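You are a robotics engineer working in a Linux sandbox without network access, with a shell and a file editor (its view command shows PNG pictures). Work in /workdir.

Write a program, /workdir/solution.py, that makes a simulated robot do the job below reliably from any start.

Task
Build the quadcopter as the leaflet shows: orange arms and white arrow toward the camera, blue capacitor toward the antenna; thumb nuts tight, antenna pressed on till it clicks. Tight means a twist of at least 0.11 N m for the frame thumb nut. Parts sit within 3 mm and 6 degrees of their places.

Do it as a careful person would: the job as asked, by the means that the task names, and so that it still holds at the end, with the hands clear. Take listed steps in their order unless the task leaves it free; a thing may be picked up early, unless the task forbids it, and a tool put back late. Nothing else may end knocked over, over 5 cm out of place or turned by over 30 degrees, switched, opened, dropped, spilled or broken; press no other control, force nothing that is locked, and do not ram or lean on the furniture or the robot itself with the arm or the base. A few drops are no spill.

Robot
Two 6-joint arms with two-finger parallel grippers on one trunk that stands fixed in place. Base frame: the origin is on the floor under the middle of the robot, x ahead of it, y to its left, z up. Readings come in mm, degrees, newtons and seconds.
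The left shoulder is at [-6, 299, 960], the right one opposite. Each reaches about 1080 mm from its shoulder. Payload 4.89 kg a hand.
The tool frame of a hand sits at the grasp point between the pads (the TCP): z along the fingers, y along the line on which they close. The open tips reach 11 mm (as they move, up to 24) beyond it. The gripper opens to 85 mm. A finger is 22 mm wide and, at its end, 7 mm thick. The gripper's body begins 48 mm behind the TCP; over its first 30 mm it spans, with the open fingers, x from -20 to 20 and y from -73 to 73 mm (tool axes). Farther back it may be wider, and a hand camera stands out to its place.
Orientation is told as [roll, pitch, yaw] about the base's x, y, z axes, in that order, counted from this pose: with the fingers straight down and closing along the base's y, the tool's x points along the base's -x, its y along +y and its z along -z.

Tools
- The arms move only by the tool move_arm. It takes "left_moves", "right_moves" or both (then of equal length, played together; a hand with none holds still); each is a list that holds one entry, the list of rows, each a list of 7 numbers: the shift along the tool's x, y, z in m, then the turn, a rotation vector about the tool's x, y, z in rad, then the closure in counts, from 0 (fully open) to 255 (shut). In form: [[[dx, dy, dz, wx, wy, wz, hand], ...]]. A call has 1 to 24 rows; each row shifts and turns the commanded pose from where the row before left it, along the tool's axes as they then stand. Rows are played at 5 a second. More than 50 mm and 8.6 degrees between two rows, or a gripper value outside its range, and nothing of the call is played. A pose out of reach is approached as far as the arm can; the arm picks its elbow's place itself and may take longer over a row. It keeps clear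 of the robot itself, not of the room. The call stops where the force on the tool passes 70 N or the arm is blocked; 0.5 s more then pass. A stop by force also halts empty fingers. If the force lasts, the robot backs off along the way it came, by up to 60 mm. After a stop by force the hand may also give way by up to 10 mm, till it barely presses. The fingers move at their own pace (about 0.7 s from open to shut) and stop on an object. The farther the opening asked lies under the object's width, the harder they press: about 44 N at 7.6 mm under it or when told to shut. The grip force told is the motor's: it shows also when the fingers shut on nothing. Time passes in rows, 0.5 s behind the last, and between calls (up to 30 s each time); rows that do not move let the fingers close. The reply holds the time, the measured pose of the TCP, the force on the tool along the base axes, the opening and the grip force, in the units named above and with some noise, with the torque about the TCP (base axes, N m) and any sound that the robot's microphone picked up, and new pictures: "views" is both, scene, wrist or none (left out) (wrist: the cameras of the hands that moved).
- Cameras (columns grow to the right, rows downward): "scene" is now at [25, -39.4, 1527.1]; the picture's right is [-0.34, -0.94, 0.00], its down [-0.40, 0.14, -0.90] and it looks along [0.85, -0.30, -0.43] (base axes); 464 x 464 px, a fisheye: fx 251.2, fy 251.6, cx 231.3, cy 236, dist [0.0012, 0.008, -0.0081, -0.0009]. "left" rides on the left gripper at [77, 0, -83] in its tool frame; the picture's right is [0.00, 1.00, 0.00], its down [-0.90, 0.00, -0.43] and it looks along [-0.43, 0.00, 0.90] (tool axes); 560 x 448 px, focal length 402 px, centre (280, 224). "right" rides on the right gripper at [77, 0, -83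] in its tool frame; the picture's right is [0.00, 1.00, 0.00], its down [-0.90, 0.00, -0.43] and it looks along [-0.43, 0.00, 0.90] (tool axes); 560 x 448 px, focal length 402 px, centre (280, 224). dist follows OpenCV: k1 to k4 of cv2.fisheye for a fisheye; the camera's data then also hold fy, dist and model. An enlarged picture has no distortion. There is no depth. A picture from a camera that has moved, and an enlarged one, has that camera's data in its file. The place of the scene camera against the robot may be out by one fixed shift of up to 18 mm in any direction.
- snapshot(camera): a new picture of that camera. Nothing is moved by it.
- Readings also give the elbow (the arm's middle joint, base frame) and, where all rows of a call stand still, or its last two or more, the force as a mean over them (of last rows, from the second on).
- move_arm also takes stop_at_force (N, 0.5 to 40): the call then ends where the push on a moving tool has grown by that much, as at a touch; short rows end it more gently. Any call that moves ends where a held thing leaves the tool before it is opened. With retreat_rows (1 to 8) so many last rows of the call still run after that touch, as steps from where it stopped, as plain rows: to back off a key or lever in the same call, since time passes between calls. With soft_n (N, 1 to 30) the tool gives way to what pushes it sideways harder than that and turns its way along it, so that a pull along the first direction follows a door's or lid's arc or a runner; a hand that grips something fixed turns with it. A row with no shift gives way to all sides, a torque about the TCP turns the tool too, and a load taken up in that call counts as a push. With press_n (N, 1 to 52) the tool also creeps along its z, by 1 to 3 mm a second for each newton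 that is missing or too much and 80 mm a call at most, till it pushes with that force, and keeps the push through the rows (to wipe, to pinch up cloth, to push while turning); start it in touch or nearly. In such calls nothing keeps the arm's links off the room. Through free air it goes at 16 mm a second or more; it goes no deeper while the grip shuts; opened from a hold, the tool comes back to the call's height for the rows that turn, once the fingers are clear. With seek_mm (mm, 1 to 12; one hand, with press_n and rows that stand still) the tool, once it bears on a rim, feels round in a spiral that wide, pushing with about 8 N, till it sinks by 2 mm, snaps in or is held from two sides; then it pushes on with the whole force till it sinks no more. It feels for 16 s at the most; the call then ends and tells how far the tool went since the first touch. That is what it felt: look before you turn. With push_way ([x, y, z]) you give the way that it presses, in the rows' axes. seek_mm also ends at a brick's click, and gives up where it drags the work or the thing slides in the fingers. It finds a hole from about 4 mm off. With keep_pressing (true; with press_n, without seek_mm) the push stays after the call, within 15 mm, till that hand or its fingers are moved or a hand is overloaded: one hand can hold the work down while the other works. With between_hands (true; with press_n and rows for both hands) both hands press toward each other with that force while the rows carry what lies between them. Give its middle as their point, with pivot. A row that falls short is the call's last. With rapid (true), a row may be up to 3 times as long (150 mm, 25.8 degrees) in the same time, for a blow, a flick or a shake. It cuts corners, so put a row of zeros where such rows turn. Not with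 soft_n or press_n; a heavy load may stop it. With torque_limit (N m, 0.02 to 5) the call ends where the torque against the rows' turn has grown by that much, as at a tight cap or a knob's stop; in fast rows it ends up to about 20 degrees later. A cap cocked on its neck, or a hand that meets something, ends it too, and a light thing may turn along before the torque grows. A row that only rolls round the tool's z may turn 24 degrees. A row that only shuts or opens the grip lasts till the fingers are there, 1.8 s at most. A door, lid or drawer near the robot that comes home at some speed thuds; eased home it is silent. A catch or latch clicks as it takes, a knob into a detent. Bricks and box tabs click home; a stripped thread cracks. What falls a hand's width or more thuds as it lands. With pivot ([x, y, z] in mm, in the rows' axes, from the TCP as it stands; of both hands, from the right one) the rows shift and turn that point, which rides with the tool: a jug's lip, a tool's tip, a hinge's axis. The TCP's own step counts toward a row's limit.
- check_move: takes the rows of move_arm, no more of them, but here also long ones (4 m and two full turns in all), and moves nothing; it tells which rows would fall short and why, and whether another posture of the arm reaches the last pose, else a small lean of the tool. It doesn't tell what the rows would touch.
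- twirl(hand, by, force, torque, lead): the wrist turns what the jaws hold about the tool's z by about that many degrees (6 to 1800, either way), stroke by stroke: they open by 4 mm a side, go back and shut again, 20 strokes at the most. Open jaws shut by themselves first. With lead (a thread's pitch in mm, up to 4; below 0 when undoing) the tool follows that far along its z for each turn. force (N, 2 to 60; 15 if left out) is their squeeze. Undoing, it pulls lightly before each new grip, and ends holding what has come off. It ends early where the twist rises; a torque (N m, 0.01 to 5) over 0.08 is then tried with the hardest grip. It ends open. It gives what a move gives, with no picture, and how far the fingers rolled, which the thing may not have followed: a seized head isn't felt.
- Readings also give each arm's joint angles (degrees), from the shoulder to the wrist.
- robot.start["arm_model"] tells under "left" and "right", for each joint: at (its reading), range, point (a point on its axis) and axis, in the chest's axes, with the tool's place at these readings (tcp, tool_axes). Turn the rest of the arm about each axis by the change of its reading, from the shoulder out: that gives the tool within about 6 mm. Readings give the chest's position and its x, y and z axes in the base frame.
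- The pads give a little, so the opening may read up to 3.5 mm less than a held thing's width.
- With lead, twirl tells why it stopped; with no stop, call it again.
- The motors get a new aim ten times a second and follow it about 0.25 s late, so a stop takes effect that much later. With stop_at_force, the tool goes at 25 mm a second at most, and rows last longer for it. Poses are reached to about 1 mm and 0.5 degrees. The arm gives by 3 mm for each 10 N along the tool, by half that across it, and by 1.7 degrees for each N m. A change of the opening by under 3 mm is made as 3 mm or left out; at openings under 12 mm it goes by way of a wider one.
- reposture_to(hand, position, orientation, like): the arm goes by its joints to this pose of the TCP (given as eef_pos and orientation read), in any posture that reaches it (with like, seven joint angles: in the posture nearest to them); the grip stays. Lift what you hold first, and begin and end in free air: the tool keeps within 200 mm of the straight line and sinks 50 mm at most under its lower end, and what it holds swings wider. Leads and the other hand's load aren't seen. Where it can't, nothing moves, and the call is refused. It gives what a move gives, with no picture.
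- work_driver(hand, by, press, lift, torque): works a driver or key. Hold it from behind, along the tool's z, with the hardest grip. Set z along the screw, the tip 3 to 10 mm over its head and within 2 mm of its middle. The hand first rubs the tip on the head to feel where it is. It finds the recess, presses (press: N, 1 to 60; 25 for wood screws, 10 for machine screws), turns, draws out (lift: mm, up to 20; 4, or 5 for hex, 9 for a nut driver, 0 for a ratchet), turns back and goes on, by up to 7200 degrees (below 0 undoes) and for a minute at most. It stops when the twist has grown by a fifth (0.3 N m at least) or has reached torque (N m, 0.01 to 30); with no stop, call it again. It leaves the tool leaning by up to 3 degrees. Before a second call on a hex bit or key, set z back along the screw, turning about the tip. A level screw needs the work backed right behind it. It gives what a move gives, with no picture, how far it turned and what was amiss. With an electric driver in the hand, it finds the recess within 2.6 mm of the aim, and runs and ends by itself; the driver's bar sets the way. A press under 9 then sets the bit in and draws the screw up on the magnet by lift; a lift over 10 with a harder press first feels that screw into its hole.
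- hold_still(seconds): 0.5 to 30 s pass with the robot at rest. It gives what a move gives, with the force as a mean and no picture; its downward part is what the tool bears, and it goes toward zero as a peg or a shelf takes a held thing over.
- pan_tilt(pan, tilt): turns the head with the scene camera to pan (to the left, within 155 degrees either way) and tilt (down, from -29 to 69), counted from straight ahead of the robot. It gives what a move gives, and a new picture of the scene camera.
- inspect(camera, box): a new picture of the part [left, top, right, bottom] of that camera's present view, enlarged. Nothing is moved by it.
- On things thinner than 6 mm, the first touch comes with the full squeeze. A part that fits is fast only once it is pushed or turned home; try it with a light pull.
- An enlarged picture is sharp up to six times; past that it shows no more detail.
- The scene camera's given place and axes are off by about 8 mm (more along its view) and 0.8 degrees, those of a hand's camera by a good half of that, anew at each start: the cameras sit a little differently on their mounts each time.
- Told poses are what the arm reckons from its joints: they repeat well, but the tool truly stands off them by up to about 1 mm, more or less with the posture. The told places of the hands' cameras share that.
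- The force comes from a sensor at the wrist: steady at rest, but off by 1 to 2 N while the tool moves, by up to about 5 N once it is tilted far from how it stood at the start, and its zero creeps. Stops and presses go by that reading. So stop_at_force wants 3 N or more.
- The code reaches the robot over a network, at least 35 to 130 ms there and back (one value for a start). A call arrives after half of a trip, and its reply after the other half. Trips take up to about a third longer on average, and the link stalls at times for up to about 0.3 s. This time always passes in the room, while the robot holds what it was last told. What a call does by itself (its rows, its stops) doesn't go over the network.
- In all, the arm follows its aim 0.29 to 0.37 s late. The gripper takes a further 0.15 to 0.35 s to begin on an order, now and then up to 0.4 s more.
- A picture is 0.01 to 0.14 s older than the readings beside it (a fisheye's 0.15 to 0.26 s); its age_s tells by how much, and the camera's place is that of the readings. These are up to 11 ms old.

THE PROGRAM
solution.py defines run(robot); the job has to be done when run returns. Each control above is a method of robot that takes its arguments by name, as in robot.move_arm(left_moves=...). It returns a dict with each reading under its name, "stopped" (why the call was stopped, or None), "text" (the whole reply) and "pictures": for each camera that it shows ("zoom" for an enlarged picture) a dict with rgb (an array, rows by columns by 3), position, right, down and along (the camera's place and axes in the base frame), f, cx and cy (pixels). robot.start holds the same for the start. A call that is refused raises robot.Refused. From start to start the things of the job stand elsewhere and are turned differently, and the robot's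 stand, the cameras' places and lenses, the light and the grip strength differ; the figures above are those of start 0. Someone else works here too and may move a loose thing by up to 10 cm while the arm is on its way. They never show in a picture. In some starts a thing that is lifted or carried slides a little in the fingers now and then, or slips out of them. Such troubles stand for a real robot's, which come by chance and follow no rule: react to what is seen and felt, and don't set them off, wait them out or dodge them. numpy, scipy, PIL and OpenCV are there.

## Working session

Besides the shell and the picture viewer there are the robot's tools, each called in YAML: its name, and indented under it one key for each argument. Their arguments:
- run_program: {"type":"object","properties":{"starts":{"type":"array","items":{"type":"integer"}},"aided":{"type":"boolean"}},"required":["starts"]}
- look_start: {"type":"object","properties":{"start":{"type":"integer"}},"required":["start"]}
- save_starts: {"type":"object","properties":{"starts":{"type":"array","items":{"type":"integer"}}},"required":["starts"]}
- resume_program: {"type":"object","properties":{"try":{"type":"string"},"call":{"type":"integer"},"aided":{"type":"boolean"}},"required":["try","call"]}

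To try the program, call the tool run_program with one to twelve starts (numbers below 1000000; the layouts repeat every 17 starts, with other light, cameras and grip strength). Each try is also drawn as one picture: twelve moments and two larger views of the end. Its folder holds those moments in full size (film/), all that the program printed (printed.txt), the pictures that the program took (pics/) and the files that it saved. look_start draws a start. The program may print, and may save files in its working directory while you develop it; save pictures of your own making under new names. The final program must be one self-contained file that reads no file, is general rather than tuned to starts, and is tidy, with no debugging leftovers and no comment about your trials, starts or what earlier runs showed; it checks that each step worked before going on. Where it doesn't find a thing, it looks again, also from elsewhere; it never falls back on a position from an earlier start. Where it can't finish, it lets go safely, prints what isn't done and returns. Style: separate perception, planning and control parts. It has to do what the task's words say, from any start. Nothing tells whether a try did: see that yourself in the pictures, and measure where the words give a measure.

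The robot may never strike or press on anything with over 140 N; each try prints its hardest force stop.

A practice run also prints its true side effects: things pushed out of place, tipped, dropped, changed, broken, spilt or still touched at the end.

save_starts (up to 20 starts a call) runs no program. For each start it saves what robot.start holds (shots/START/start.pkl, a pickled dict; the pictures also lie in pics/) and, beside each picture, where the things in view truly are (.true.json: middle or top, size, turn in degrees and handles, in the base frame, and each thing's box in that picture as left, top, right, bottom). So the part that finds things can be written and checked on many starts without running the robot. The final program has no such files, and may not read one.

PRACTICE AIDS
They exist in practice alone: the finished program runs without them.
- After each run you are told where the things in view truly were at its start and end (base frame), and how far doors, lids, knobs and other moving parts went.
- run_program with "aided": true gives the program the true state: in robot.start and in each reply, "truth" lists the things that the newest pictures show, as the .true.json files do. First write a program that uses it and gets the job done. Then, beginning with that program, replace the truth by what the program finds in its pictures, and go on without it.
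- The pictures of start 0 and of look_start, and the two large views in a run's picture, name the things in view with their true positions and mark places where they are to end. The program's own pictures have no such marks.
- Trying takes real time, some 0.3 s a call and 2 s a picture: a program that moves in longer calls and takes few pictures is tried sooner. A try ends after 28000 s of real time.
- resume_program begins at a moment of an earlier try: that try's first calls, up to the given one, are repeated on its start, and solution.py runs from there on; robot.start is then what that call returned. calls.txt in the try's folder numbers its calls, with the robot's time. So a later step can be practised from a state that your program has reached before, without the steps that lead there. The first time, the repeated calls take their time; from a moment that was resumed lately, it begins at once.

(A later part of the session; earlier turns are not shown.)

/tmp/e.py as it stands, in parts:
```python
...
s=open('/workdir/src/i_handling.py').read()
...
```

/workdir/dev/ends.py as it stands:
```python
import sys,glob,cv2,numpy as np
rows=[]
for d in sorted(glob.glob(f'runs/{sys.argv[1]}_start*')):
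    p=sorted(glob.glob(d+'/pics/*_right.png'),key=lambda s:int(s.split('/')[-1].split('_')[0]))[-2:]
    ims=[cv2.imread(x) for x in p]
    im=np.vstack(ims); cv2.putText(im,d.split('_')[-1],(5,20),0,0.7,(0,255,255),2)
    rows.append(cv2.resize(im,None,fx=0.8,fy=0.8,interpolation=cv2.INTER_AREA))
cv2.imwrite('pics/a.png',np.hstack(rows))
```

View /workdir/pics/b.png

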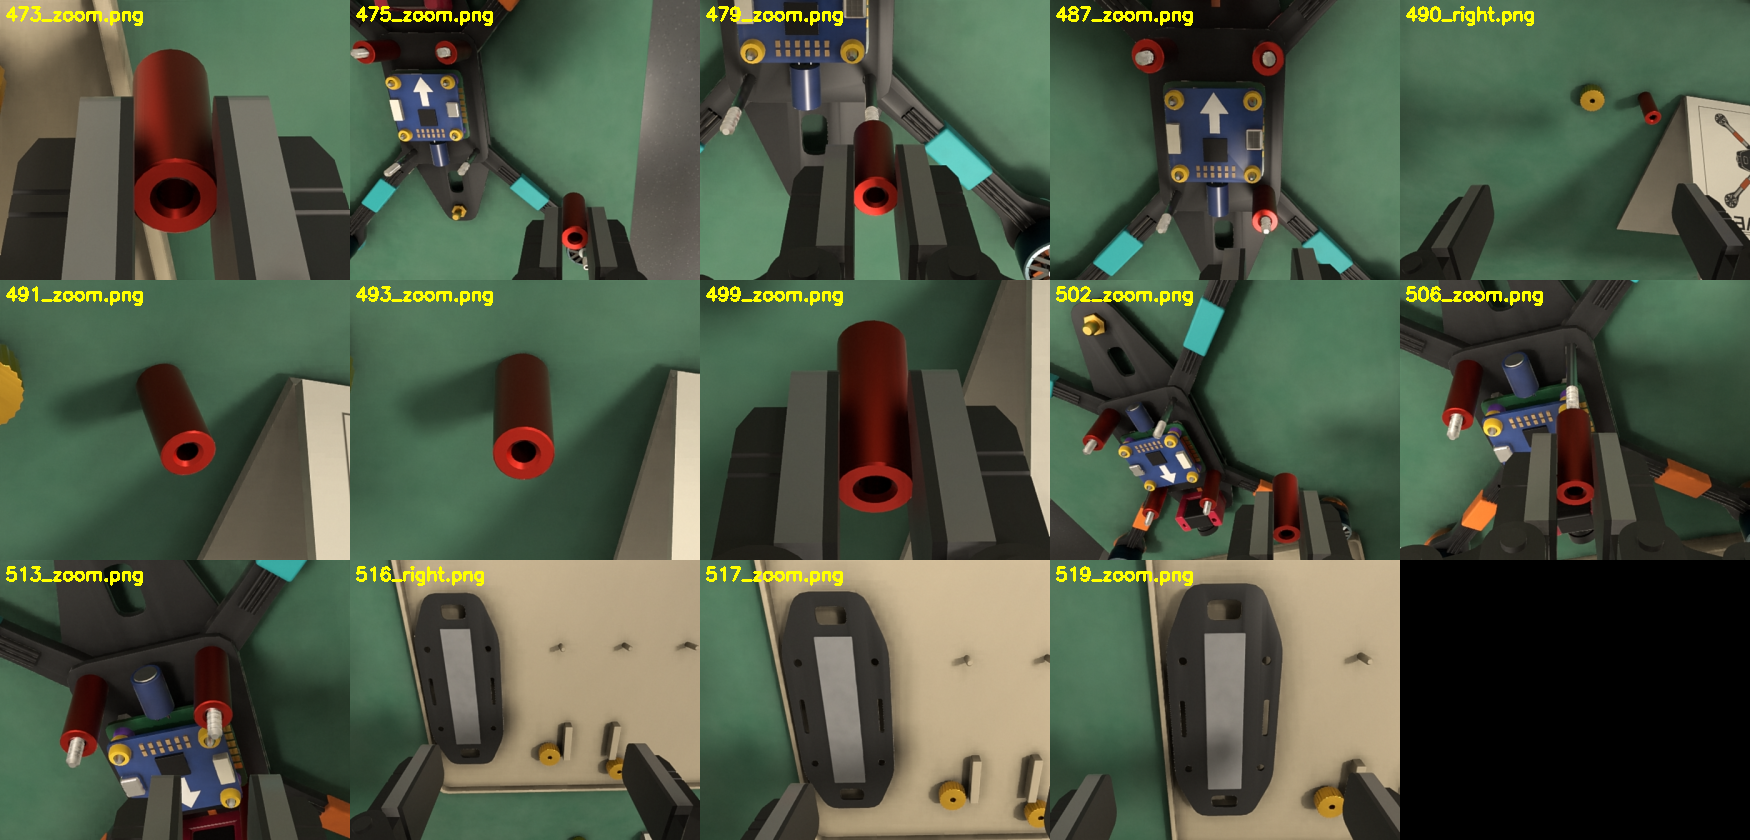

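```bash
cd /workdir && python3 - <<'E'
import cv2,glob,numpy as np
d='/workdir/runs/043_start321/pics/'
num=lambda s:int(s.split('/')[-1].split('_')[0])
allp=sorted(glob.glob(d+'*.png'),key=num)
calls=[l.split() for l in open('/workdir/runs/043_start321/calls.txt')]
pc=[int(c[0]) for c in calls if c[-1] in('snapshot','inspect')]
allp=[p for p in allp if num(p)>0]
print(len(allp),len(pc))
sel=[(p,c) for p,c in zip(allp,pc) if 400<=c<=420 or 476<=c<=506][:15]
ims=[]
for p,c in sel:
    im=cv2.resize(cv2.imread(p),(350,280),interpolation=cv2.INTER_AREA); cv2.putText(im,'%s c%d'%(p.split('/')[-1],c),(5,20),0,0.6,(0,255,255),2); ims.append(im)
while len(ims)%5: ims.append(ims[0]*0)
cv2.imwrite('/workdir/pics/b.png',np.vstack([np.hstack(ims[i:i+5]) for i in range(0,len(ims),5)]))
E
```

```text
200 200
```

View /workdir/pics/b.png

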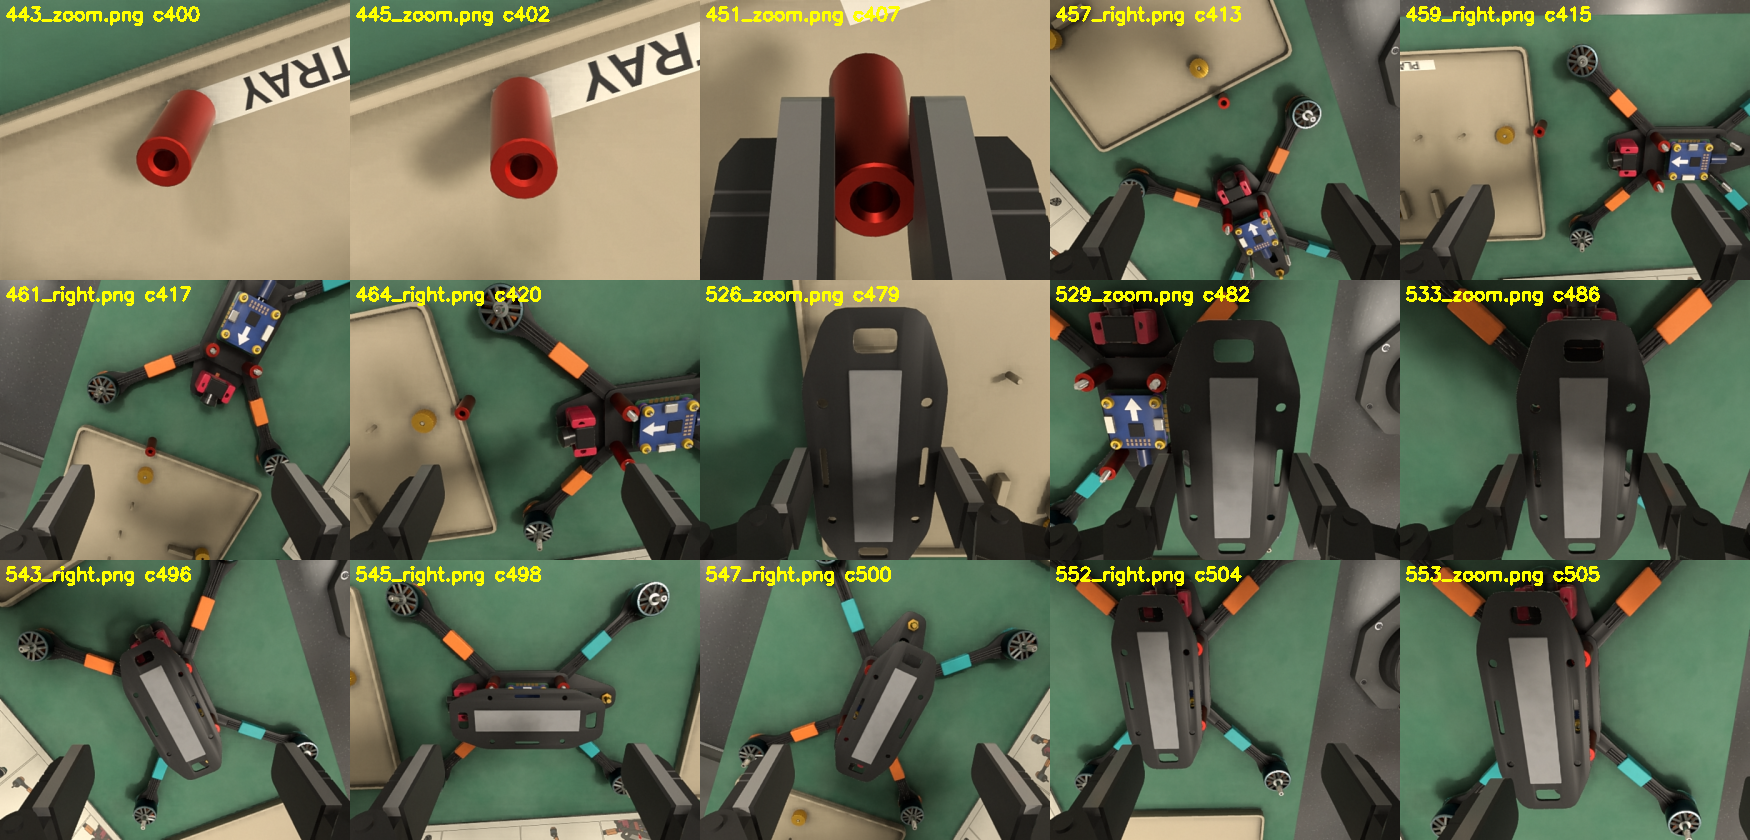

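run_program:
  starts: [322,323,324,325]

```text
start 322: the program ran to its end; ended at 1625 s after 775 calls; force stops 0; side effects: none; picture: runs/044_start322/film.png
truly, at the start (base frame, mm): bottom plate middle [853.0, -198.0, 767.0], turned 141.0 degrees; orange motor arm middle [722.0, 97.0, 769.0], turned -93.0 degrees; standoff middle [692.0, -351.0, 754.0], turned 173.0 degrees; orange motor arm middle [822.0, 92.0, 769.0], turned -93.0 degrees; teal motor arm middle [772.0, 95.0, 769.0], turned -93.0 degrees; standoff middle [679.0, -519.0, 754.0], turned -154.0 degrees; teal motor arm middle [872.0, 90.0, 769.0], turned -93.0 degrees; clamp plate middle [816.0, -589.0, 769.0], turned -58.0 degrees; speed controller board middle [835.0, -387.0, 749.0], turned -90.0 degrees; flight controller board middle [893.0, -393.0, 748.0], turned -90.0 degrees; nose camera middle [711.0, 249.0, 757.0], turned 45.0 degrees; frame thumb nut middle [723.0, -373.0, 750.0], turned -151.0 degrees; frame thumb nut middle [741.0, -469.0, 750.0], turned -90.0 degrees; arm tray middle [792.0, 131.0, 747.0], turned -93.0 degrees; plate tray middle [811.0, -485.0, 748.0], turned -90.0 degrees
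truly, at the end (base frame, mm): bottom plate middle [790.0, -199.0, 767.0], turned 89.0 degrees; orange motor arm middle [845.0, -123.0, 765.0], turned 47.0 degrees; orange motor arm middle [736.0, -123.0, 765.0], turned 134.0 degrees; teal motor arm middle [846.0, -258.0, 765.0], turned -45.0 degrees; teal motor arm middle [734.0, -257.0, 765.0], turned -135.0 degrees; standoff middle [768.0, -223.0, 772.0], turned -58.0 degrees; clamp plate middle [790.0, -191.0, 768.0], turned 89.0 degrees; speed controller board middle [790.0, -199.0, 766.0], turned 89.0 degrees; nose camera middle [791.0, -125.0, 764.0], turned 89.0 degrees; top plate middle [790.0, -191.0, 788.0], turned 89.0 degrees; frame thumb nut middle [811.0, -223.0, 795.0], turned 167.0 degrees; frame thumb nut middle [769.0, -223.0, 795.0], turned 138.0 degrees; tail antenna middle [789.0, -273.0, 791.0], turned -128.0 degrees; plate tray middle [811.0, -485.0, 748.0], turned -90.0 degrees
Trying again: the orange motor arm does not look as it should.
The quadcopter is built.

start 323: the program ran to its end; ended at 1605 s after 778 calls; force stops 0; side effects: none; picture: runs/044_start323/film.png
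truly, at the start (base frame, mm): bottom plate middle [908.0, -248.0, 767.0], turned 100.0 degrees; orange motor arm middle [727.0, 145.0, 763.0], turned 55.0 degrees; standoff middle [761.0, -511.0, 758.0], turned 23.0 degrees; orange motor arm middle [883.0, -1.0, 769.0], turned -91.0 degrees; standoff middle [860.0, -616.0, 758.0], turned 143.0 degrees; teal motor arm middle [833.0, 0.0, 769.0], turned -91.0 degrees; standoff middle [736.0, -604.0, 754.0], turned 167.0 degrees; teal motor arm middle [933.0, -2.0, 769.0], turned -91.0 degrees; standoff middle [802.0, -575.0, 758.0], turned 1.0 degrees; clamp plate middle [781.0, -703.0, 770.0], turned -147.0 degrees; speed controller board middle [885.0, -487.0, 749.0], turned -90.0 degrees; nose camera middle [811.0, 126.0, 757.0], turned -91.0 degrees; top plate middle [866.0, -691.0, 755.0], turned -2.0 degrees; frame thumb nut middle [791.0, -475.0, 750.0], turned -90.0 degrees; frame thumb nut middle [897.0, -588.0, 750.0], turned 162.0 degrees; tail antenna middle [897.0, 129.0, 780.0], turned -91.0 degrees
truly, at the end (base frame, mm): bottom plate middle [841.0, -306.0, 767.0], turned 88.0 degrees; orange motor arm middle [898.0, -232.0, 765.0], turned 44.0 degrees; orange motor arm middle [786.0, -231.0, 765.0], turned 135.0 degrees; standoff middle [819.0, -329.0, 772.0], turned -145.0 degrees; teal motor arm middle [896.0, -366.0, 765.0], turned -46.0 degrees; teal motor arm middle [785.0, -364.0, 765.0], turned -135.0 degrees; clamp plate middle [842.0, -298.0, 768.0], turned 89.0 degrees; speed controller board middle [841.0, -306.0, 766.0], turned 89.0 degrees; top plate middle [841.0, -298.0, 788.0], turned -91.0 degrees; frame thumb nut middle [820.0, -329.0, 795.0], turned 32.0 degrees; frame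 thumb nut middle [862.0, -331.0, 795.0], turned -136.0 degrees; tail antenna middle [839.0, -380.0, 791.0], turned -120.0 degrees
The quadcopter is built.

start 324: the program ran to its end; ended at 1723 s after 832 calls; force stops 0; side effects: none; picture: runs/044_start324/film.png
truly, at the start (base frame, mm): bottom plate middle [928.0, -282.0, 767.0], turned 169.0 degrees; orange motor arm middle [841.0, -11.0, 769.0], turned -87.0 degrees; standoff middle [817.0, -439.0, 754.0], turned -145.0 degrees; orange motor arm middle [941.0, -6.0, 769.0], turned -87.0 degrees; standoff middle [784.0, -707.0, 754.0], turned -131.0 degrees; teal motor arm middle [891.0, -9.0, 769.0], turned -87.0 degrees; standoff middle [826.0, -677.0, 758.0], turned -34.0 degrees; clamp plate middle [913.0, -709.0, 767.0], turned -141.0 degrees; speed controller board middle [935.0, -487.0, 749.0], turned -90.0 degrees; nose camera middle [834.0, 93.0, 757.0], turned 144.0 degrees; top plate middle [916.0, -688.0, 755.0], turned 0.0 degrees; frame thumb nut middle [841.0, -475.0, 750.0], turned -90.0 degrees; frame thumb nut middle [898.0, -559.0, 750.0], turned -61.0 degrees; tail antenna middle [946.0, 124.0, 780.0], turned -87.0 degrees
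truly, at the end (base frame, mm): bottom plate middle [882.0, -307.0, 767.0], turned 88.0 degrees; orange motor arm middle [828.0, -230.0, 765.0], turned 134.0 degrees; orange motor arm middle [938.0, -232.0, 765.0], turned 46.0 degrees; teal motor arm middle [936.0, -367.0, 765.0], turned -46.0 degrees; standoff middle [859.0, -330.0, 772.0], turned 63.0 degrees; teal motor arm middle [824.0, -364.0, 765.0], turned -137.0 degrees; clamp plate middle [882.0, -299.0, 768.0], turned 88.0 degrees; speed controller board middle [881.0, -307.0, 766.0], turned 88.0 degrees; flight controller board middle [882.0, -299.0, 773.0], turned 88.0 degrees; top plate middle [882.0, -299.0, 788.0], turned -93.0 degrees; frame thumb nut middle [860.0, -330.0, 795.0], turned 89.0 degrees; frame thumb nut middle [902.0, -332.0, 795.0], turned -145.0 degrees; tail antenna middle [879.0, -381.0, 791.0], turned -130.0 degrees
Trying again: the nose camera does not look as it should.
The quadcopter is built.

start 325: the program ran to its end; ended at 1728 s after 836 calls; force stops 0; side effects: none; picture: runs/044_start325/film.png
truly, at the start (base frame, mm): bottom plate middle [849.0, -203.0, 767.0], turned 154.0 degrees; orange motor arm middle [706.0, 13.0, 764.0], turned -116.0 degrees; standoff middle [735.0, -466.0, 758.0], turned 10.0 degrees; orange motor arm middle [843.0, 47.0, 769.0], turned -90.0 degrees; standoff middle [903.0, -641.0, 758.0], turned -47.0 degrees; teal motor arm middle [793.0, 47.0, 769.0], turned -90.0 degrees; standoff middle [881.0, -572.0, 758.0], turned 146.0 degrees; teal motor arm middle [893.0, 47.0, 769.0], turned -90.0 degrees; standoff middle [823.0, -541.0, 758.0], turned -134.0 degrees; clamp plate middle [906.0, -504.0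, 763.0], turned 156.0 degrees; speed controller board middle [835.0, -436.0, 749.0], turned -90.0 degrees; flight controller board middle [893.0, -443.0, 748.0], turned -90.0 degrees; nose camera middle [725.0, 170.0, 757.0], turned -91.0 degrees; top plate middle [816.0, -638.0, 755.0], turned 0.0 degrees; frame thumb nut middle [729.0, -500.0, 750.0], turned -176.0 degrees; frame thumb nut middle [723.0, -625.0, 750.0], turned 31.0 degrees
truly, at the end (base frame, mm): bottom plate middle [786.0, -257.0, 767.0], turned 90.0 degrees; orange motor arm middle [842.0, -182.0, 765.0], turned 45.0 degrees; orange motor arm middle [731.0, -182.0, 765.0], turned 135.0 degrees; standoff middle [765.0, -281.0, 772.0], turned 46.0 degrees; teal motor arm middle [842.0, -316.0, 765.0], turned -45.0 degrees; standoff middle [765.0, -217.0, 772.0], turned 92.0 degrees; teal motor arm middle [730.0, -316.0, 765.0], turned -135.0 degrees; clamp plate middle [786.0, -249.0, 768.0], turned -90.0 degrees; speed controller board middle [786.0, -258.0, 766.0], turned 90.0 degrees; flight controller board middle [785.0, -249.0, 773.0], turned 90.0 degrees; nose camera middle [786.0, -184.0, 764.0], turned 90.0 degrees; top plate middle [786.0, -249.0, 788.0], turned 90.0 degrees; frame thumb nut middle [765.0, -282.0, 795.0], turned 138.0 degrees; frame thumb nut middle [765.0, -218.0, 795.0], turned 164.0 degrees; frame thumb nut middle [807.0, -282.0, 795.0], turned 8.0 degrees; tail antenna middle [786.0, -332.0, 791.0], turned -120.0 degrees
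Trying again: the fingers did not close on the orange motor arm.
Trying again: the fingers did not close on the orange motor arm.
Trying again: the fingers did not close on the thumb nut.
Trying again: the fingers did not close on the thumb nut.
The quadcopter is built.
```

```bash
cd /workdir && python3 dev/ends.py 044
```

```text
(no output)
```

View /workdir/pics/a.png

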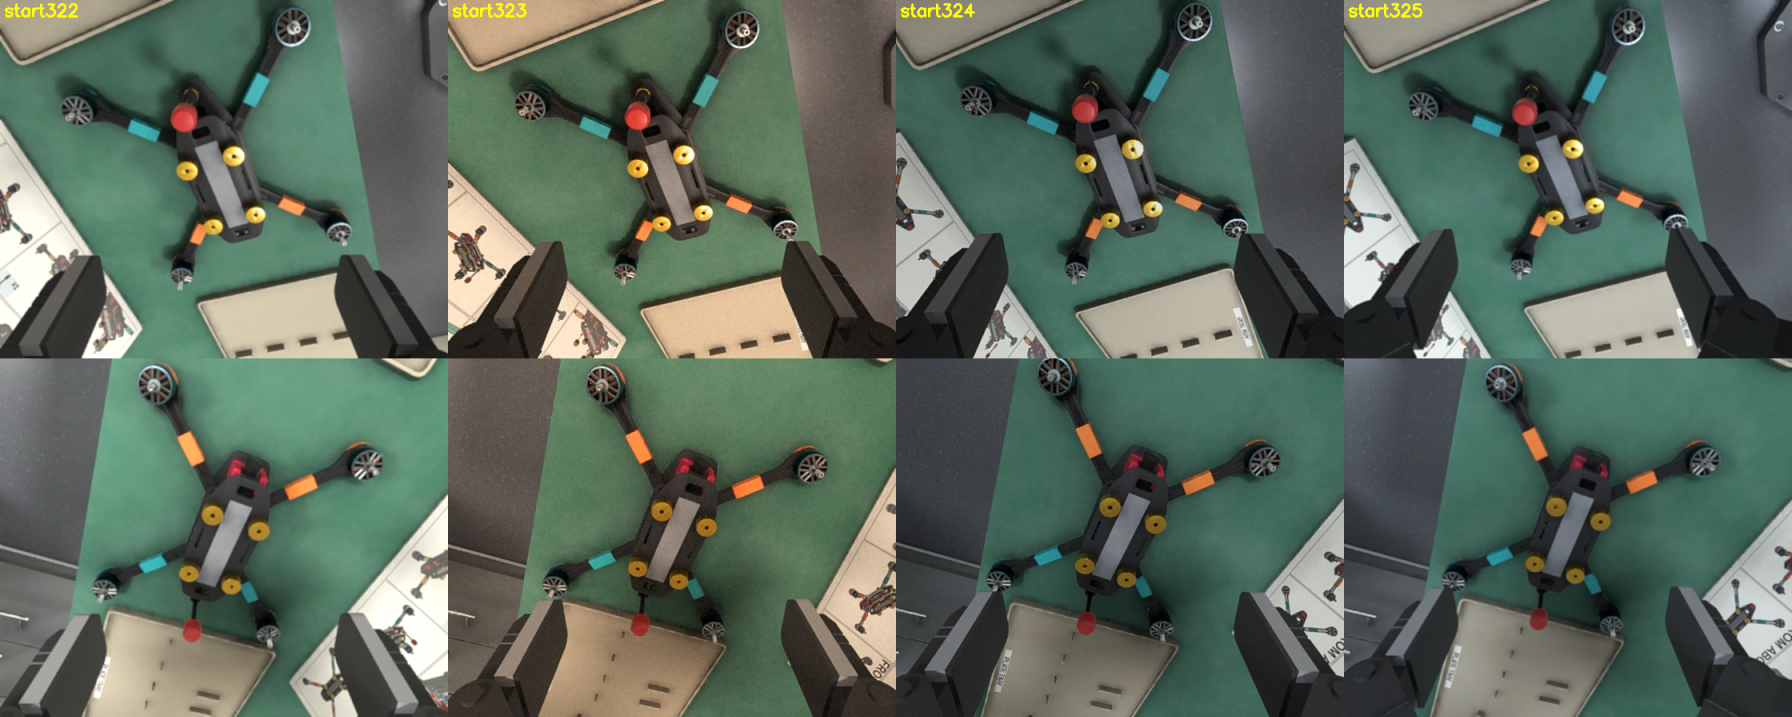

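```bash
cd /workdir && cmp solution.py dev/final_042.py && ls -d */ && ls runs 2>/dev/null | tail -5; cat dev/t60.py
```

```text
__pycache__/
dev/
pics/
runs/
shots/
src/
src_024/
src_025/
src_028/
src_031/
src_034/
src_036/
src_042/
start0/
043_start321
044_start322
044_start323
044_start324
044_start325
from fp import *
import sys,lib
lib.DEV["quiet"]=True
for run in sys.argv[1:]:
    P=Pics(run); P.survey(); b=P.b; b.loose=[]
    names=[n for n in P.names if n.endswith('_right')][-2:]
    views=[P.view(n) for n in names]
    core=Shape(BOTTOM_PLATE.pieces+[p.moved(s) for k,s in LEAFLET_STEPS[4:] for p in k.pieces])
    full=FINISHED_DRONE
    s=b.sight(views[0]); spot=views[0].on_plane(np.array([280,224.]),TABLE_Z+30)
    m=s.best_match(full,[shift(spot[0],spot[1],TABLE_Z)@turn('z',a) for a in range(0,360,10)],60,10)
    site=shift(*m.pose[:2,3],TABLE_Z)@turn('z',heading(m.pose))
    arms=[Body(k,site@st) for k,st in LEAFLET_STEPS[:4]]
    f=fit_body(Body(core,site),views,belief((4,4,.15),(.05,.05,4)),(6,3,1.5,0.8,0.5),arms); site=f.pose
    out=[]
    for k,st in LEAFLET_STEPS[:4]:
        g=site@st
        fa=fit_body(Body(k,g),views,belief((.3,.3,.3),(.3,.5,4),g,g[:3,:3]@np.array([-7.5,0,0])),(6,3,1.5,0.8,0.5),[Body(core,site)])
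        rel=inverse(g)@fa.pose
        out.append('%5.1f deg %4.1f mm (%.2f)'%(heading(rel),np.linalg.norm(place(rel,k.centre)-k.centre),fa.support))
    print(run,'site %.1f %.1f %.1f sup %.2f |'%(*site[:2,3],heading(site),f.support),' | '.join(out),flush=True)
```

```bash
cd /workdir && time python3 dev/t60.py 044_start322 044_start324 | grep site
```

```text
044_start322 site 790.9 -190.5 89.0 sup 0.86 |   0.0 deg  0.4 mm (0.77) |   3.1 deg  3.1 mm (0.83) |   1.6 deg  1.6 mm (0.76) |   0.6 deg  0.6 mm (0.70)
044_start324 site 881.5 -299.2 87.9 sup 0.88 |   0.7 deg  0.7 mm (0.79) |   2.9 deg  2.9 mm (0.81) |   1.5 deg  1.3 mm (0.80) |   0.4 deg  0.4 mm (0.72)
real	3m35.105s
user	3m35.640s
sys	0m0.978s
```

```bash
cd /workdir && wc -l src/*.py && cat src/i_handling.py
```

```text
   128 src/a_geometry.py
   267 src/b_shapes.py
   230 src/bb_kinds.py
   291 src/c_vision.py
   186 src/cc_finding.py
   128 src/cd_searching.py
    61 src/ce_fixtures.py
   358 src/d_bench.py
    76 src/e_kinematics.py
   404 src/f_planning.py
   196 src/g_control.py
   130 src/h_looking.py
   228 src/i_handling.py
   146 src/j_job.py
  2829 total


NUDGES = (0, 0, 1, -1, 2, -2)   # along the tool's x, the way in which a single view is least sure
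THREAD_PITCH = 0.7
NUT_START = 5.2                 # a nut that stops no higher than this over its seat has met the thread
TIGHT, TIGHT_ENOUGH = 0.19, 0.14    # N m
DRAG_FORCE = 5.0
GIVE = 0.3                      # mm for each newton that the arm pushes with


class Handler:
    """Picks parts up, sets them down and fits them."""

    def __init__(self, arms, scout):
        self.arms, self.scout, self.bench = arms, scout, arms.bench

    def take(self, transfer):
        """Picks the part up, if it lies as the plan needs it; tells whether it did."""
        hand, grip, part = transfer.hand, transfer.grip, transfer.part
        part.pose = transfer.start
        if not self.scout.examine(hand, part, grip):
            return False
        tool, relief = part.pose @ grip.tool, Relief(self.bench.bodies(but=[part]))
        cost = tool_costs(hand.kinematics, relief, tool[None], grip.width, transfer.play)[0]
        if np.isinf(cost) or is_buried(self.bench, part):
            return False

        def backed_off(length):
            """The grip's pose, moved up in the plane of the pads."""
            return shift(*length * unit(UP - tool[2, 1] * tool[:3, 1])) @ tool

        if np.linalg.norm((backed_off(55) - hand.aim)[:2, 3]) > 2 or angle_between(tool, hand.aim) > 3:
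            self.arms.travel(hand, backed_off(55))
        hand.set_opening(grip.width + 2 * transfer.play)
        if not hand.feel(backed_off(2 * bool(grip.plunge)), 5, 4) and grip.plunge:
            hand.feel(backed_off(-grip.plunge), 1, 3)
        log(" down", fmte(inverse(tool) @ hand.pose), hand.force)  #dev
        if hand.pose[2, 3] - tool[2, 3] > 2.5:
            raise Trouble(f"the fingers met something beside the {part.kind.name}")
        hand.set_opening(0)
        log(" shut", hand.opening, fmte(inverse(tool) @ hand.pose), hand.force)  #dev
        if not hand.grips(grip.width):
            hand.set_opening(max(hand.opening, grip.width) + 2 * RELEASE_PLAY)
            raise Trouble(f"the fingers did not close on the {part.kind.name}")
        hand.load = Load(part, grip, inverse(hand.pose) @ part.pose)
        hand.load.in_hand[1, 3] = inverse(grip.tool)[1, 3]
        self.bench.loose.remove(part)
        self.bench.held.append(part)
        DEV['robot'].lifting(hand)  #dev
        hand.move([raised(hand.aim, 30)], 15)
        self.measure_load(hand, hand.close_view(), exactly=transfer.final)
        return True

    def measure_load(self, hand, view, exactly):
        hand.check_load()
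        self.bench.measure_held(hand.load.part, view, exactly)
        hand.note_load()

    def measure_drone_and_load(self, hand, view):
        if not self.bench.measure_drone(view):
            raise Trouble("the drone is not where it was")
        self.measure_load(hand, view, exactly=True)

    def let_go(self, hand):
        """Opens the fingers and lifts them off."""
        load, hand.load = hand.load, None
        load.part.pose = hand.pose @ load.in_hand
        self.bench.held.remove(load.part)
        self.bench.loose.append(load.part)
        hand.set_opening(load.grip.width + 2 * RELEASE_PLAY)
        hand.move([raised(hand.aim, 45)], 12)

    def lower_and_let_go(self, hand, tool):
        DEV['drop'] = None  #dev
        if not hand.feel(raised(tool, 3 + hand.load.grip.plunge), 4, 3):
            hand.feel(raised(tool, -5), 1, 3)
        log(" set", fmte(inverse(tool) @ hand.pose), hand.force)  #dev
        self.let_go(hand)

    def set_down(self, hand, goal):
        """Sets the held part down at the goal, once a look has shown that the place is still free."""
        part = hand.load.part
        self.arms.travel(hand, raised(hand.load.tool_for(goal), 40))
        view = hand.wide_view()
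        self.measure_load(hand, view, exactly=False)
        self.bench.review([view])
        points = place(goal, part.kind.rough_skin)
        if Relief(self.bench.loose).height(points, 3).max() > TABLE_Z + 1:
            raise Trouble(f"something lies where the {part.kind.name} was to go")
        hand.move([raised(hand.load.tool_for(goal), hand.aim[2, 3] - hand.load.tool_for(goal)[2, 3])])
        self.lower_and_let_go(hand, hand.load.tool_for(goal))

    def drag(self, move):
        """Draws a part along with the fingertips, and looks where it has got to."""
        hand, part = move.hand, move.part
        hand.set_opening(0)
        self.arms.travel(hand, raised(move.tool, 30))
        if hand.feel(raised(move.tool, 4), 4, 3) or hand.feel(raised(move.tool, -5), 1, 3):
            hand.follow([raised(hand.aim, -DRAG_FORCE * GIVE)], pause=1)
            log(" pressed", fmte(inverse(move.tool) @ hand.pose), hand.force)  #dev
            hand.feel(shift(*move.way) @ hand.aim, 3, 15)
            log(" dragged", (hand.pose - move.tool)[:3, 3], hand.force)  #dev
        hand.mishaps.append(move.tool)
        hand.move([raised(hand.aim, 45)], 12)
        self.bench.loose.remove(part)
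        self.scout.look_for(part.kind, part.centre + move.way / 2)

    def empty(self, hand):
        """Sets down what the hand still holds, and forgets a part that it has lost."""
        load = hand.load
        if load:
            hand.wait()
        if load and hand.opening < 2:
            hand.load = None
            self.bench.held.remove(load.part)
        elif load:
            load.grip = replace(load.grip, width=hand.opening)
            goal = Planner(self.bench, load.part).resting_place(hand, load.grip)
            if goal is None:
                raise Impasse(f"there is no room to set the {load.part.kind.name} down")
            self.arms.travel(hand, raised(goal @ load.grip.tool, 25))
            self.lower_and_let_go(hand, goal @ load.grip.tool)

    def insert(self, hand, seat):
        """Slides the held part down over its pins; tells how high over its seat it has come to rest."""
        bench, load = self.bench, hand.load
        kind = load.part.kind

        def tool_at(level):
            return raised(load.tool_for(levelled(bench.site) @ seat), level)

        above = max(kind.slide + 4, STUD_TOP + 8 - seat[2, 3]) + 25
        self.arms.travel(hand, tool_at(above), aside=65)
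        self.measure_drone_and_load(hand, hand.close_view(place(bench.site, BOTTOM_PLATE.vertices)))
        self.arms.travel(hand, tool_at(above))
        if hand.feel(tool_at(kind.slide + 6), 5, 5):
            raise Trouble(f"the {kind.name} met something on the way to its pins")
        height = kind.slide
        for attempt, nudge in enumerate(NUDGES):
            hand.move([tool_at(height + 3)])
            view = hand.close_view(place(bench.site @ seat, kind.vertices), 50)
            if attempt:
                self.measure_drone_and_load(hand, view)
            bench.measure_together(load.part, view)
            hand.note_load()
            sideways = nudge * unit(hand.pose[:3, 0] * (1, 1, 0))
            hand.line_up(shift(*sideways) @ tool_at(height + 1.5), load.in_hand[:3, 3])
            DEV['drop'] = None  #dev
            for level, stride in ((height - 3, 1), (2.5, 3), (-5, 1)):
                touched = level < height and hand.feel(shift(*sideways) @ tool_at(level), stride, 5 + attempt)
                if touched:
                    break
            height = hand.pose[2, 3] - tool_at(0)[2, 3]
            log(" insert", kind.name, attempt, touched, "at", height, fmte(inverse(bench.site @ seat) @ hand.pose @ load.in_hand), hand.force)  #dev
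            if height < (NUT_START if kind is NUT else 2.2):
                return height
        if height < kind.slide - 3:
            return height
        raise Trouble(f"the {kind.name} does not go onto its pins")

    def regrip(self, hand, level, roll, ease=1.5):
        """Eases the push on a nut, lets go, rolls back, and grips it again with the TCP on its axis at this height."""
        rows = [hand.row(shift(z=-ease))]
        hand.aim_fingers(25)
        rows += [hand.row(STILL), hand.row(shift(*hand.load.in_hand[:2, 3]))]
        log("  centring", hand.load.in_hand[:2, 3]) if not ease else None  #dev
        hand.load.in_hand[:2, 3] = 0
        hand.play(rows + hand.rows_rolling_to(roll) + [hand.row(STILL)])
        idle_twist = hand.twist
        rows = [hand.row(shift(z=hand.pose[2, 3] - level)), hand.row(STILL)]
        hand.aim_fingers(0)
        hand.play(rows + [hand.row(STILL)])
        hand.aim = hand.pose
        hand.check_load()
        return idle_twist

    def screw_down(self, hand, seat, height):
        """Runs the held nut down its stud stroke by stroke, then tightens it in small steps. The hand turns about
        the stud and presses down meanwhile: if the frame moved along, the loose motor arms would swing."""
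        level = TABLE_Z + seat[2, 3] + 4 + fingertip(hand.opening)
        turned, stops = 0.0, 0
        for stroke in range(14):
            self.regrip(hand, level + max(height - turned / 360 * THREAD_PITCH, 0), -165, 1.5 * bool(stroke))
            start = hand.roll
            stopped = hand.play([hand.row(shift(z=2.2))] + hand.rows_rolling_to(165), torque_limit=0.09)
            turned, stops = turned + hand.roll - start, stops + 1 if stopped else 0
            log("  stroke", round(turned), (stopped or "")[:70], hand.pose[2, 3] - level, hand.force, hand.twist, hand.opening)  #dev
            if stops and turned > 1800 or stops > 1:
                break
        for _ in range(3):
            idle_twist, twists = self.regrip(hand, level, min(hand.roll, 0)), [0.0]
            hand.play([hand.row(shift(z=3.5)), hand.row(STILL)])
            while np.mean(twists[-2:]) < TIGHT and len(twists) < 20:
                hand.play([hand.row(turn("z", 3))] * 2)
                twists.append(hand.twist - idle_twist)
            log("  tighten", np.round(twists, 2), idle_twist, hand.pose[2, 3] - level, hand.force, hand.opening)  #dev
            hand.play([hand.row(shift(z=-2))])
            hand.aim = hand.pose
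            if np.mean(sorted(twists[1:])[-3:]) >= TIGHT_ENOUGH:
                return
        self.let_go(hand)
        raise Impasse("a thumb nut does not come tight")

    def press_home(self, hand):
        """Presses the held antenna straight down, a little harder each time; tells whether it has clicked."""
        idle, clicked = hand.force[2], False
        while not clicked and hand.force[2] - idle < 32 and distance(hand.aim, hand.pose) < 14:
            hand.follow([raised(hand.aim, -1.5)], 0.8, pause=1)
            clicked = bool(hand.heard)
            log("  press", hand.heard, hand.pose[2, 3], hand.force)  #dev
        hand.follow([raised(hand.aim, max(hand.force[2] - idle, 0) * GIVE)], 2)
        return clicked

    def fit(self, hand, seat):
        """Fits the held part, lets go of it and checks that it is home."""
        part = hand.load.part
        height = self.insert(hand, seat)
        if part.kind is NUT:
            self.screw_down(hand, seat, height)
        home = part.kind is not ANTENNA or self.press_home(hand)
        self.let_go(hand)
        if part.kind not in (NUT, ANTENNA):
            points = [*place(self.bench.site @ seat, part.kind.vertices), *place(self.bench.site, at_height(STUDS, 0))]
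            home = self.bench.is_seated(part, seat, hand.close_view(points, 50))
        if not home:
            self.bench.loose.remove(part)
            raise Trouble(f"the {part.kind.name} has not gone home")
        self.bench.add_to_drone(part, seat)
```

```bash
cd /workdir && cat src/j_job.py
```

```text
# ======================================================================================================
# The job
# ======================================================================================================

MISREADINGS = (ValueError, IndexError, cv2.error)   # what a picture that makes no sense does to the sums


class Job:
    """Takes the leaflet's steps in their order, and tries again where one goes wrong."""

    def __init__(self, robot):
        self.setbacks = (Trouble, robot.Refused, *MISREADINGS)
        self.bench = Bench()
        self.arms = Arms(robot, self.bench)
        self.scout = Scout(self.arms)
        self.handler = Handler(self.arms, self.scout)
        self.move = None    # the one under way
        DEV['job'] = self  #dev

    def build(self):
        self.persist(self.scout.survey, attempts=4)
        dump(self, 'survey')  #dev
        self.persist(self.place_bottom_plate)
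        for kind, seat in LEAFLET_STEPS:
            log("=== step", len(self.bench.fitted), kind.name); dump(self, len(self.bench.fitted)); DEV['troubles'] = DEV['drops'] = 0  #dev
            self.persist(self.advance, kind, seat)
        self.persist(self.inspect)

    def persist(self, step, *arguments, attempts=30):
        """Repeats a step till it tells that it is done, and puts things straight after each trouble."""
        troubled = False
        for _ in range(attempts):
            try:
                if troubled:
                    self.recover()
                    troubled = False
                if step(*arguments):
                    return
            except self.setbacks as trouble:
                print(f"Trying again: {trouble}.")
                log("TROUBLE", trouble, __import__('traceback').format_exc() if isinstance(trouble, MISREADINGS) else '')  #dev
                DEV['troubles'] = DEV.get('troubles', 0) + 1  #dev
                if DEV['troubles'] > DEV.get('limit', 6): raise Impasse("dev limit")  #dev
                if not troubled:
                    self.note_mishap()
                troubled = True
        raise Impasse("too many tries")

    def recover(self):
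        """Empties the hands, and looks at how things lie where the trouble arose."""
        spot = self.move and self.move.hand.pose[:3, 3]
        for hand in self.arms.hands:
            if hand.pose[2, 3] < TABLE_Z + 130:
                hand.follow([raised(hand.pose, 40)], 12)
            self.handler.empty(hand)
        if self.move:
            self.scout.look_for(self.move.part.kind, spot)
            self.move = None

    def note_mishap(self):
        """Has the planner shun the pose at which the move has failed, unless the part has merely slipped."""
        move = self.move
        if isinstance(move, Drag):
            move.hand.mishaps.append(move.tool)
        elif move and (not move.hand.load or move.hand.grips(move.grip.width)):
            move.hand.mishaps.append((move.goal if move.hand.load else move.start) @ move.grip.tool)
            move.part.misses += not move.hand.load

    def carry_out(self, move):
        """Tells whether the move has fitted its part."""
        self.move, site, fitted = move, self.bench.site, len(self.bench.fitted)
        dump(self, 'c%d' % DEV['robot'].n)  #dev
        log("plan", move.part.kind.name, move.hand.side, move.cost, fmt(move.part.pose), *(("DRAG", fmt(move.tool), move.way.round()) if isinstance(move, Drag) else (move.final, fmt(move.goal), "grip", move.grip.width, fmte(inverse(FINGERS_DOWN) @ move.grip.tool), move.play)))  #dev
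        if isinstance(move, Drag):
            self.handler.drag(move)
        elif self.handler.take(move):
            if move.final:
                self.handler.fit(move.hand, inverse(site) @ move.goal)
            else:
                self.handler.set_down(move.hand, move.goal)
        self.move = None
        return len(self.bench.fitted) > fitted

    def place_bottom_plate(self):
        """Brings the bottom plate to where the drone has room, unless it lies there already."""
        bench, hand = self.bench, self.arms.right
        self.scout.find(BOTTOM_PLATE)
        plate = bench.of_kind(BOTTOM_PLATE)[-1]
        for site in building_sites(bench, plate, hand.kinematics)[:20]:
            bench.site = site
            if np.allclose(site, plate.pose):
                bench.add_to_drone(plate, np.eye(4))
                return True
            move = (clearing(bench, self.arms.hands, on_site(bench))
                    or Planner(bench, plate).direct(hand, site, BOTTOM_PLATE.grips))
            if move:
                return self.carry_out(move)
        move = clearing(bench, self.arms.hands, [plate])
        return self.carry_out(move) if move else self.look_afresh(BOTTOM_PLATE)

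    def advance(self, kind, seat):
        """Makes one move toward a step of the leaflet; tells whether the step is done."""
        bench = self.bench
        self.scout.find(kind)
        for part in bench.of_kind(kind):
            if kind not in (NUT, ANTENNA) and kind.alike(part.pose, bench.site @ seat, 2.5, 5):   # fallen into place
                log("fell into place")  #dev
                bench.add_to_drone(part, seat)
                return True
        move = next_move(bench, self.arms.right, self.arms.left, kind, seat)
        return self.carry_out(move) if move else self.look_afresh(kind)

    def look_afresh(self, kind):
        """Where no move can be found, the parts may not lie as they are thought to."""
        spot = self.bench.of_kind(kind)[0].centre
        dump(self, 'noway%d' % DEV['robot'].n)  #dev
        self.bench.forget(kind)
        self.scout.look_for(kind, spot)
        raise Trouble(f"there is no way to grip the {kind.name}")

    def inspect(self):
        unseen = [part.kind.name for part in self.scout.inspect_drone()]
        print(f"Fitted, but not seen in place: {', '.join(unseen)}." if unseen else "The quadcopter is built.")
        return True

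    def withdraw(self):
        """Sets down what is still held and takes both hands away."""
        for hand, _ in itertools.product(self.arms.hands, range(3)):
            try:
                self.handler.empty(hand)
                self.arms.park(hand, self.arms.relief())
            except (Impasse, *self.setbacks) as trouble:
                print(f"While withdrawing: {trouble}.")


def run(robot):
    robot = Spy(robot)  #dev
    job = Job(robot)
    try:
        job.build()
    except Impasse as impasse:
        steps = [BOTTOM_PLATE] + [kind for kind, _ in LEAFLET_STEPS]
        print(f"Stopped: {impasse}. Not fitted:", ", ".join(kind.name for kind in steps[len(job.bench.fitted):]))
    job.withdraw()
```

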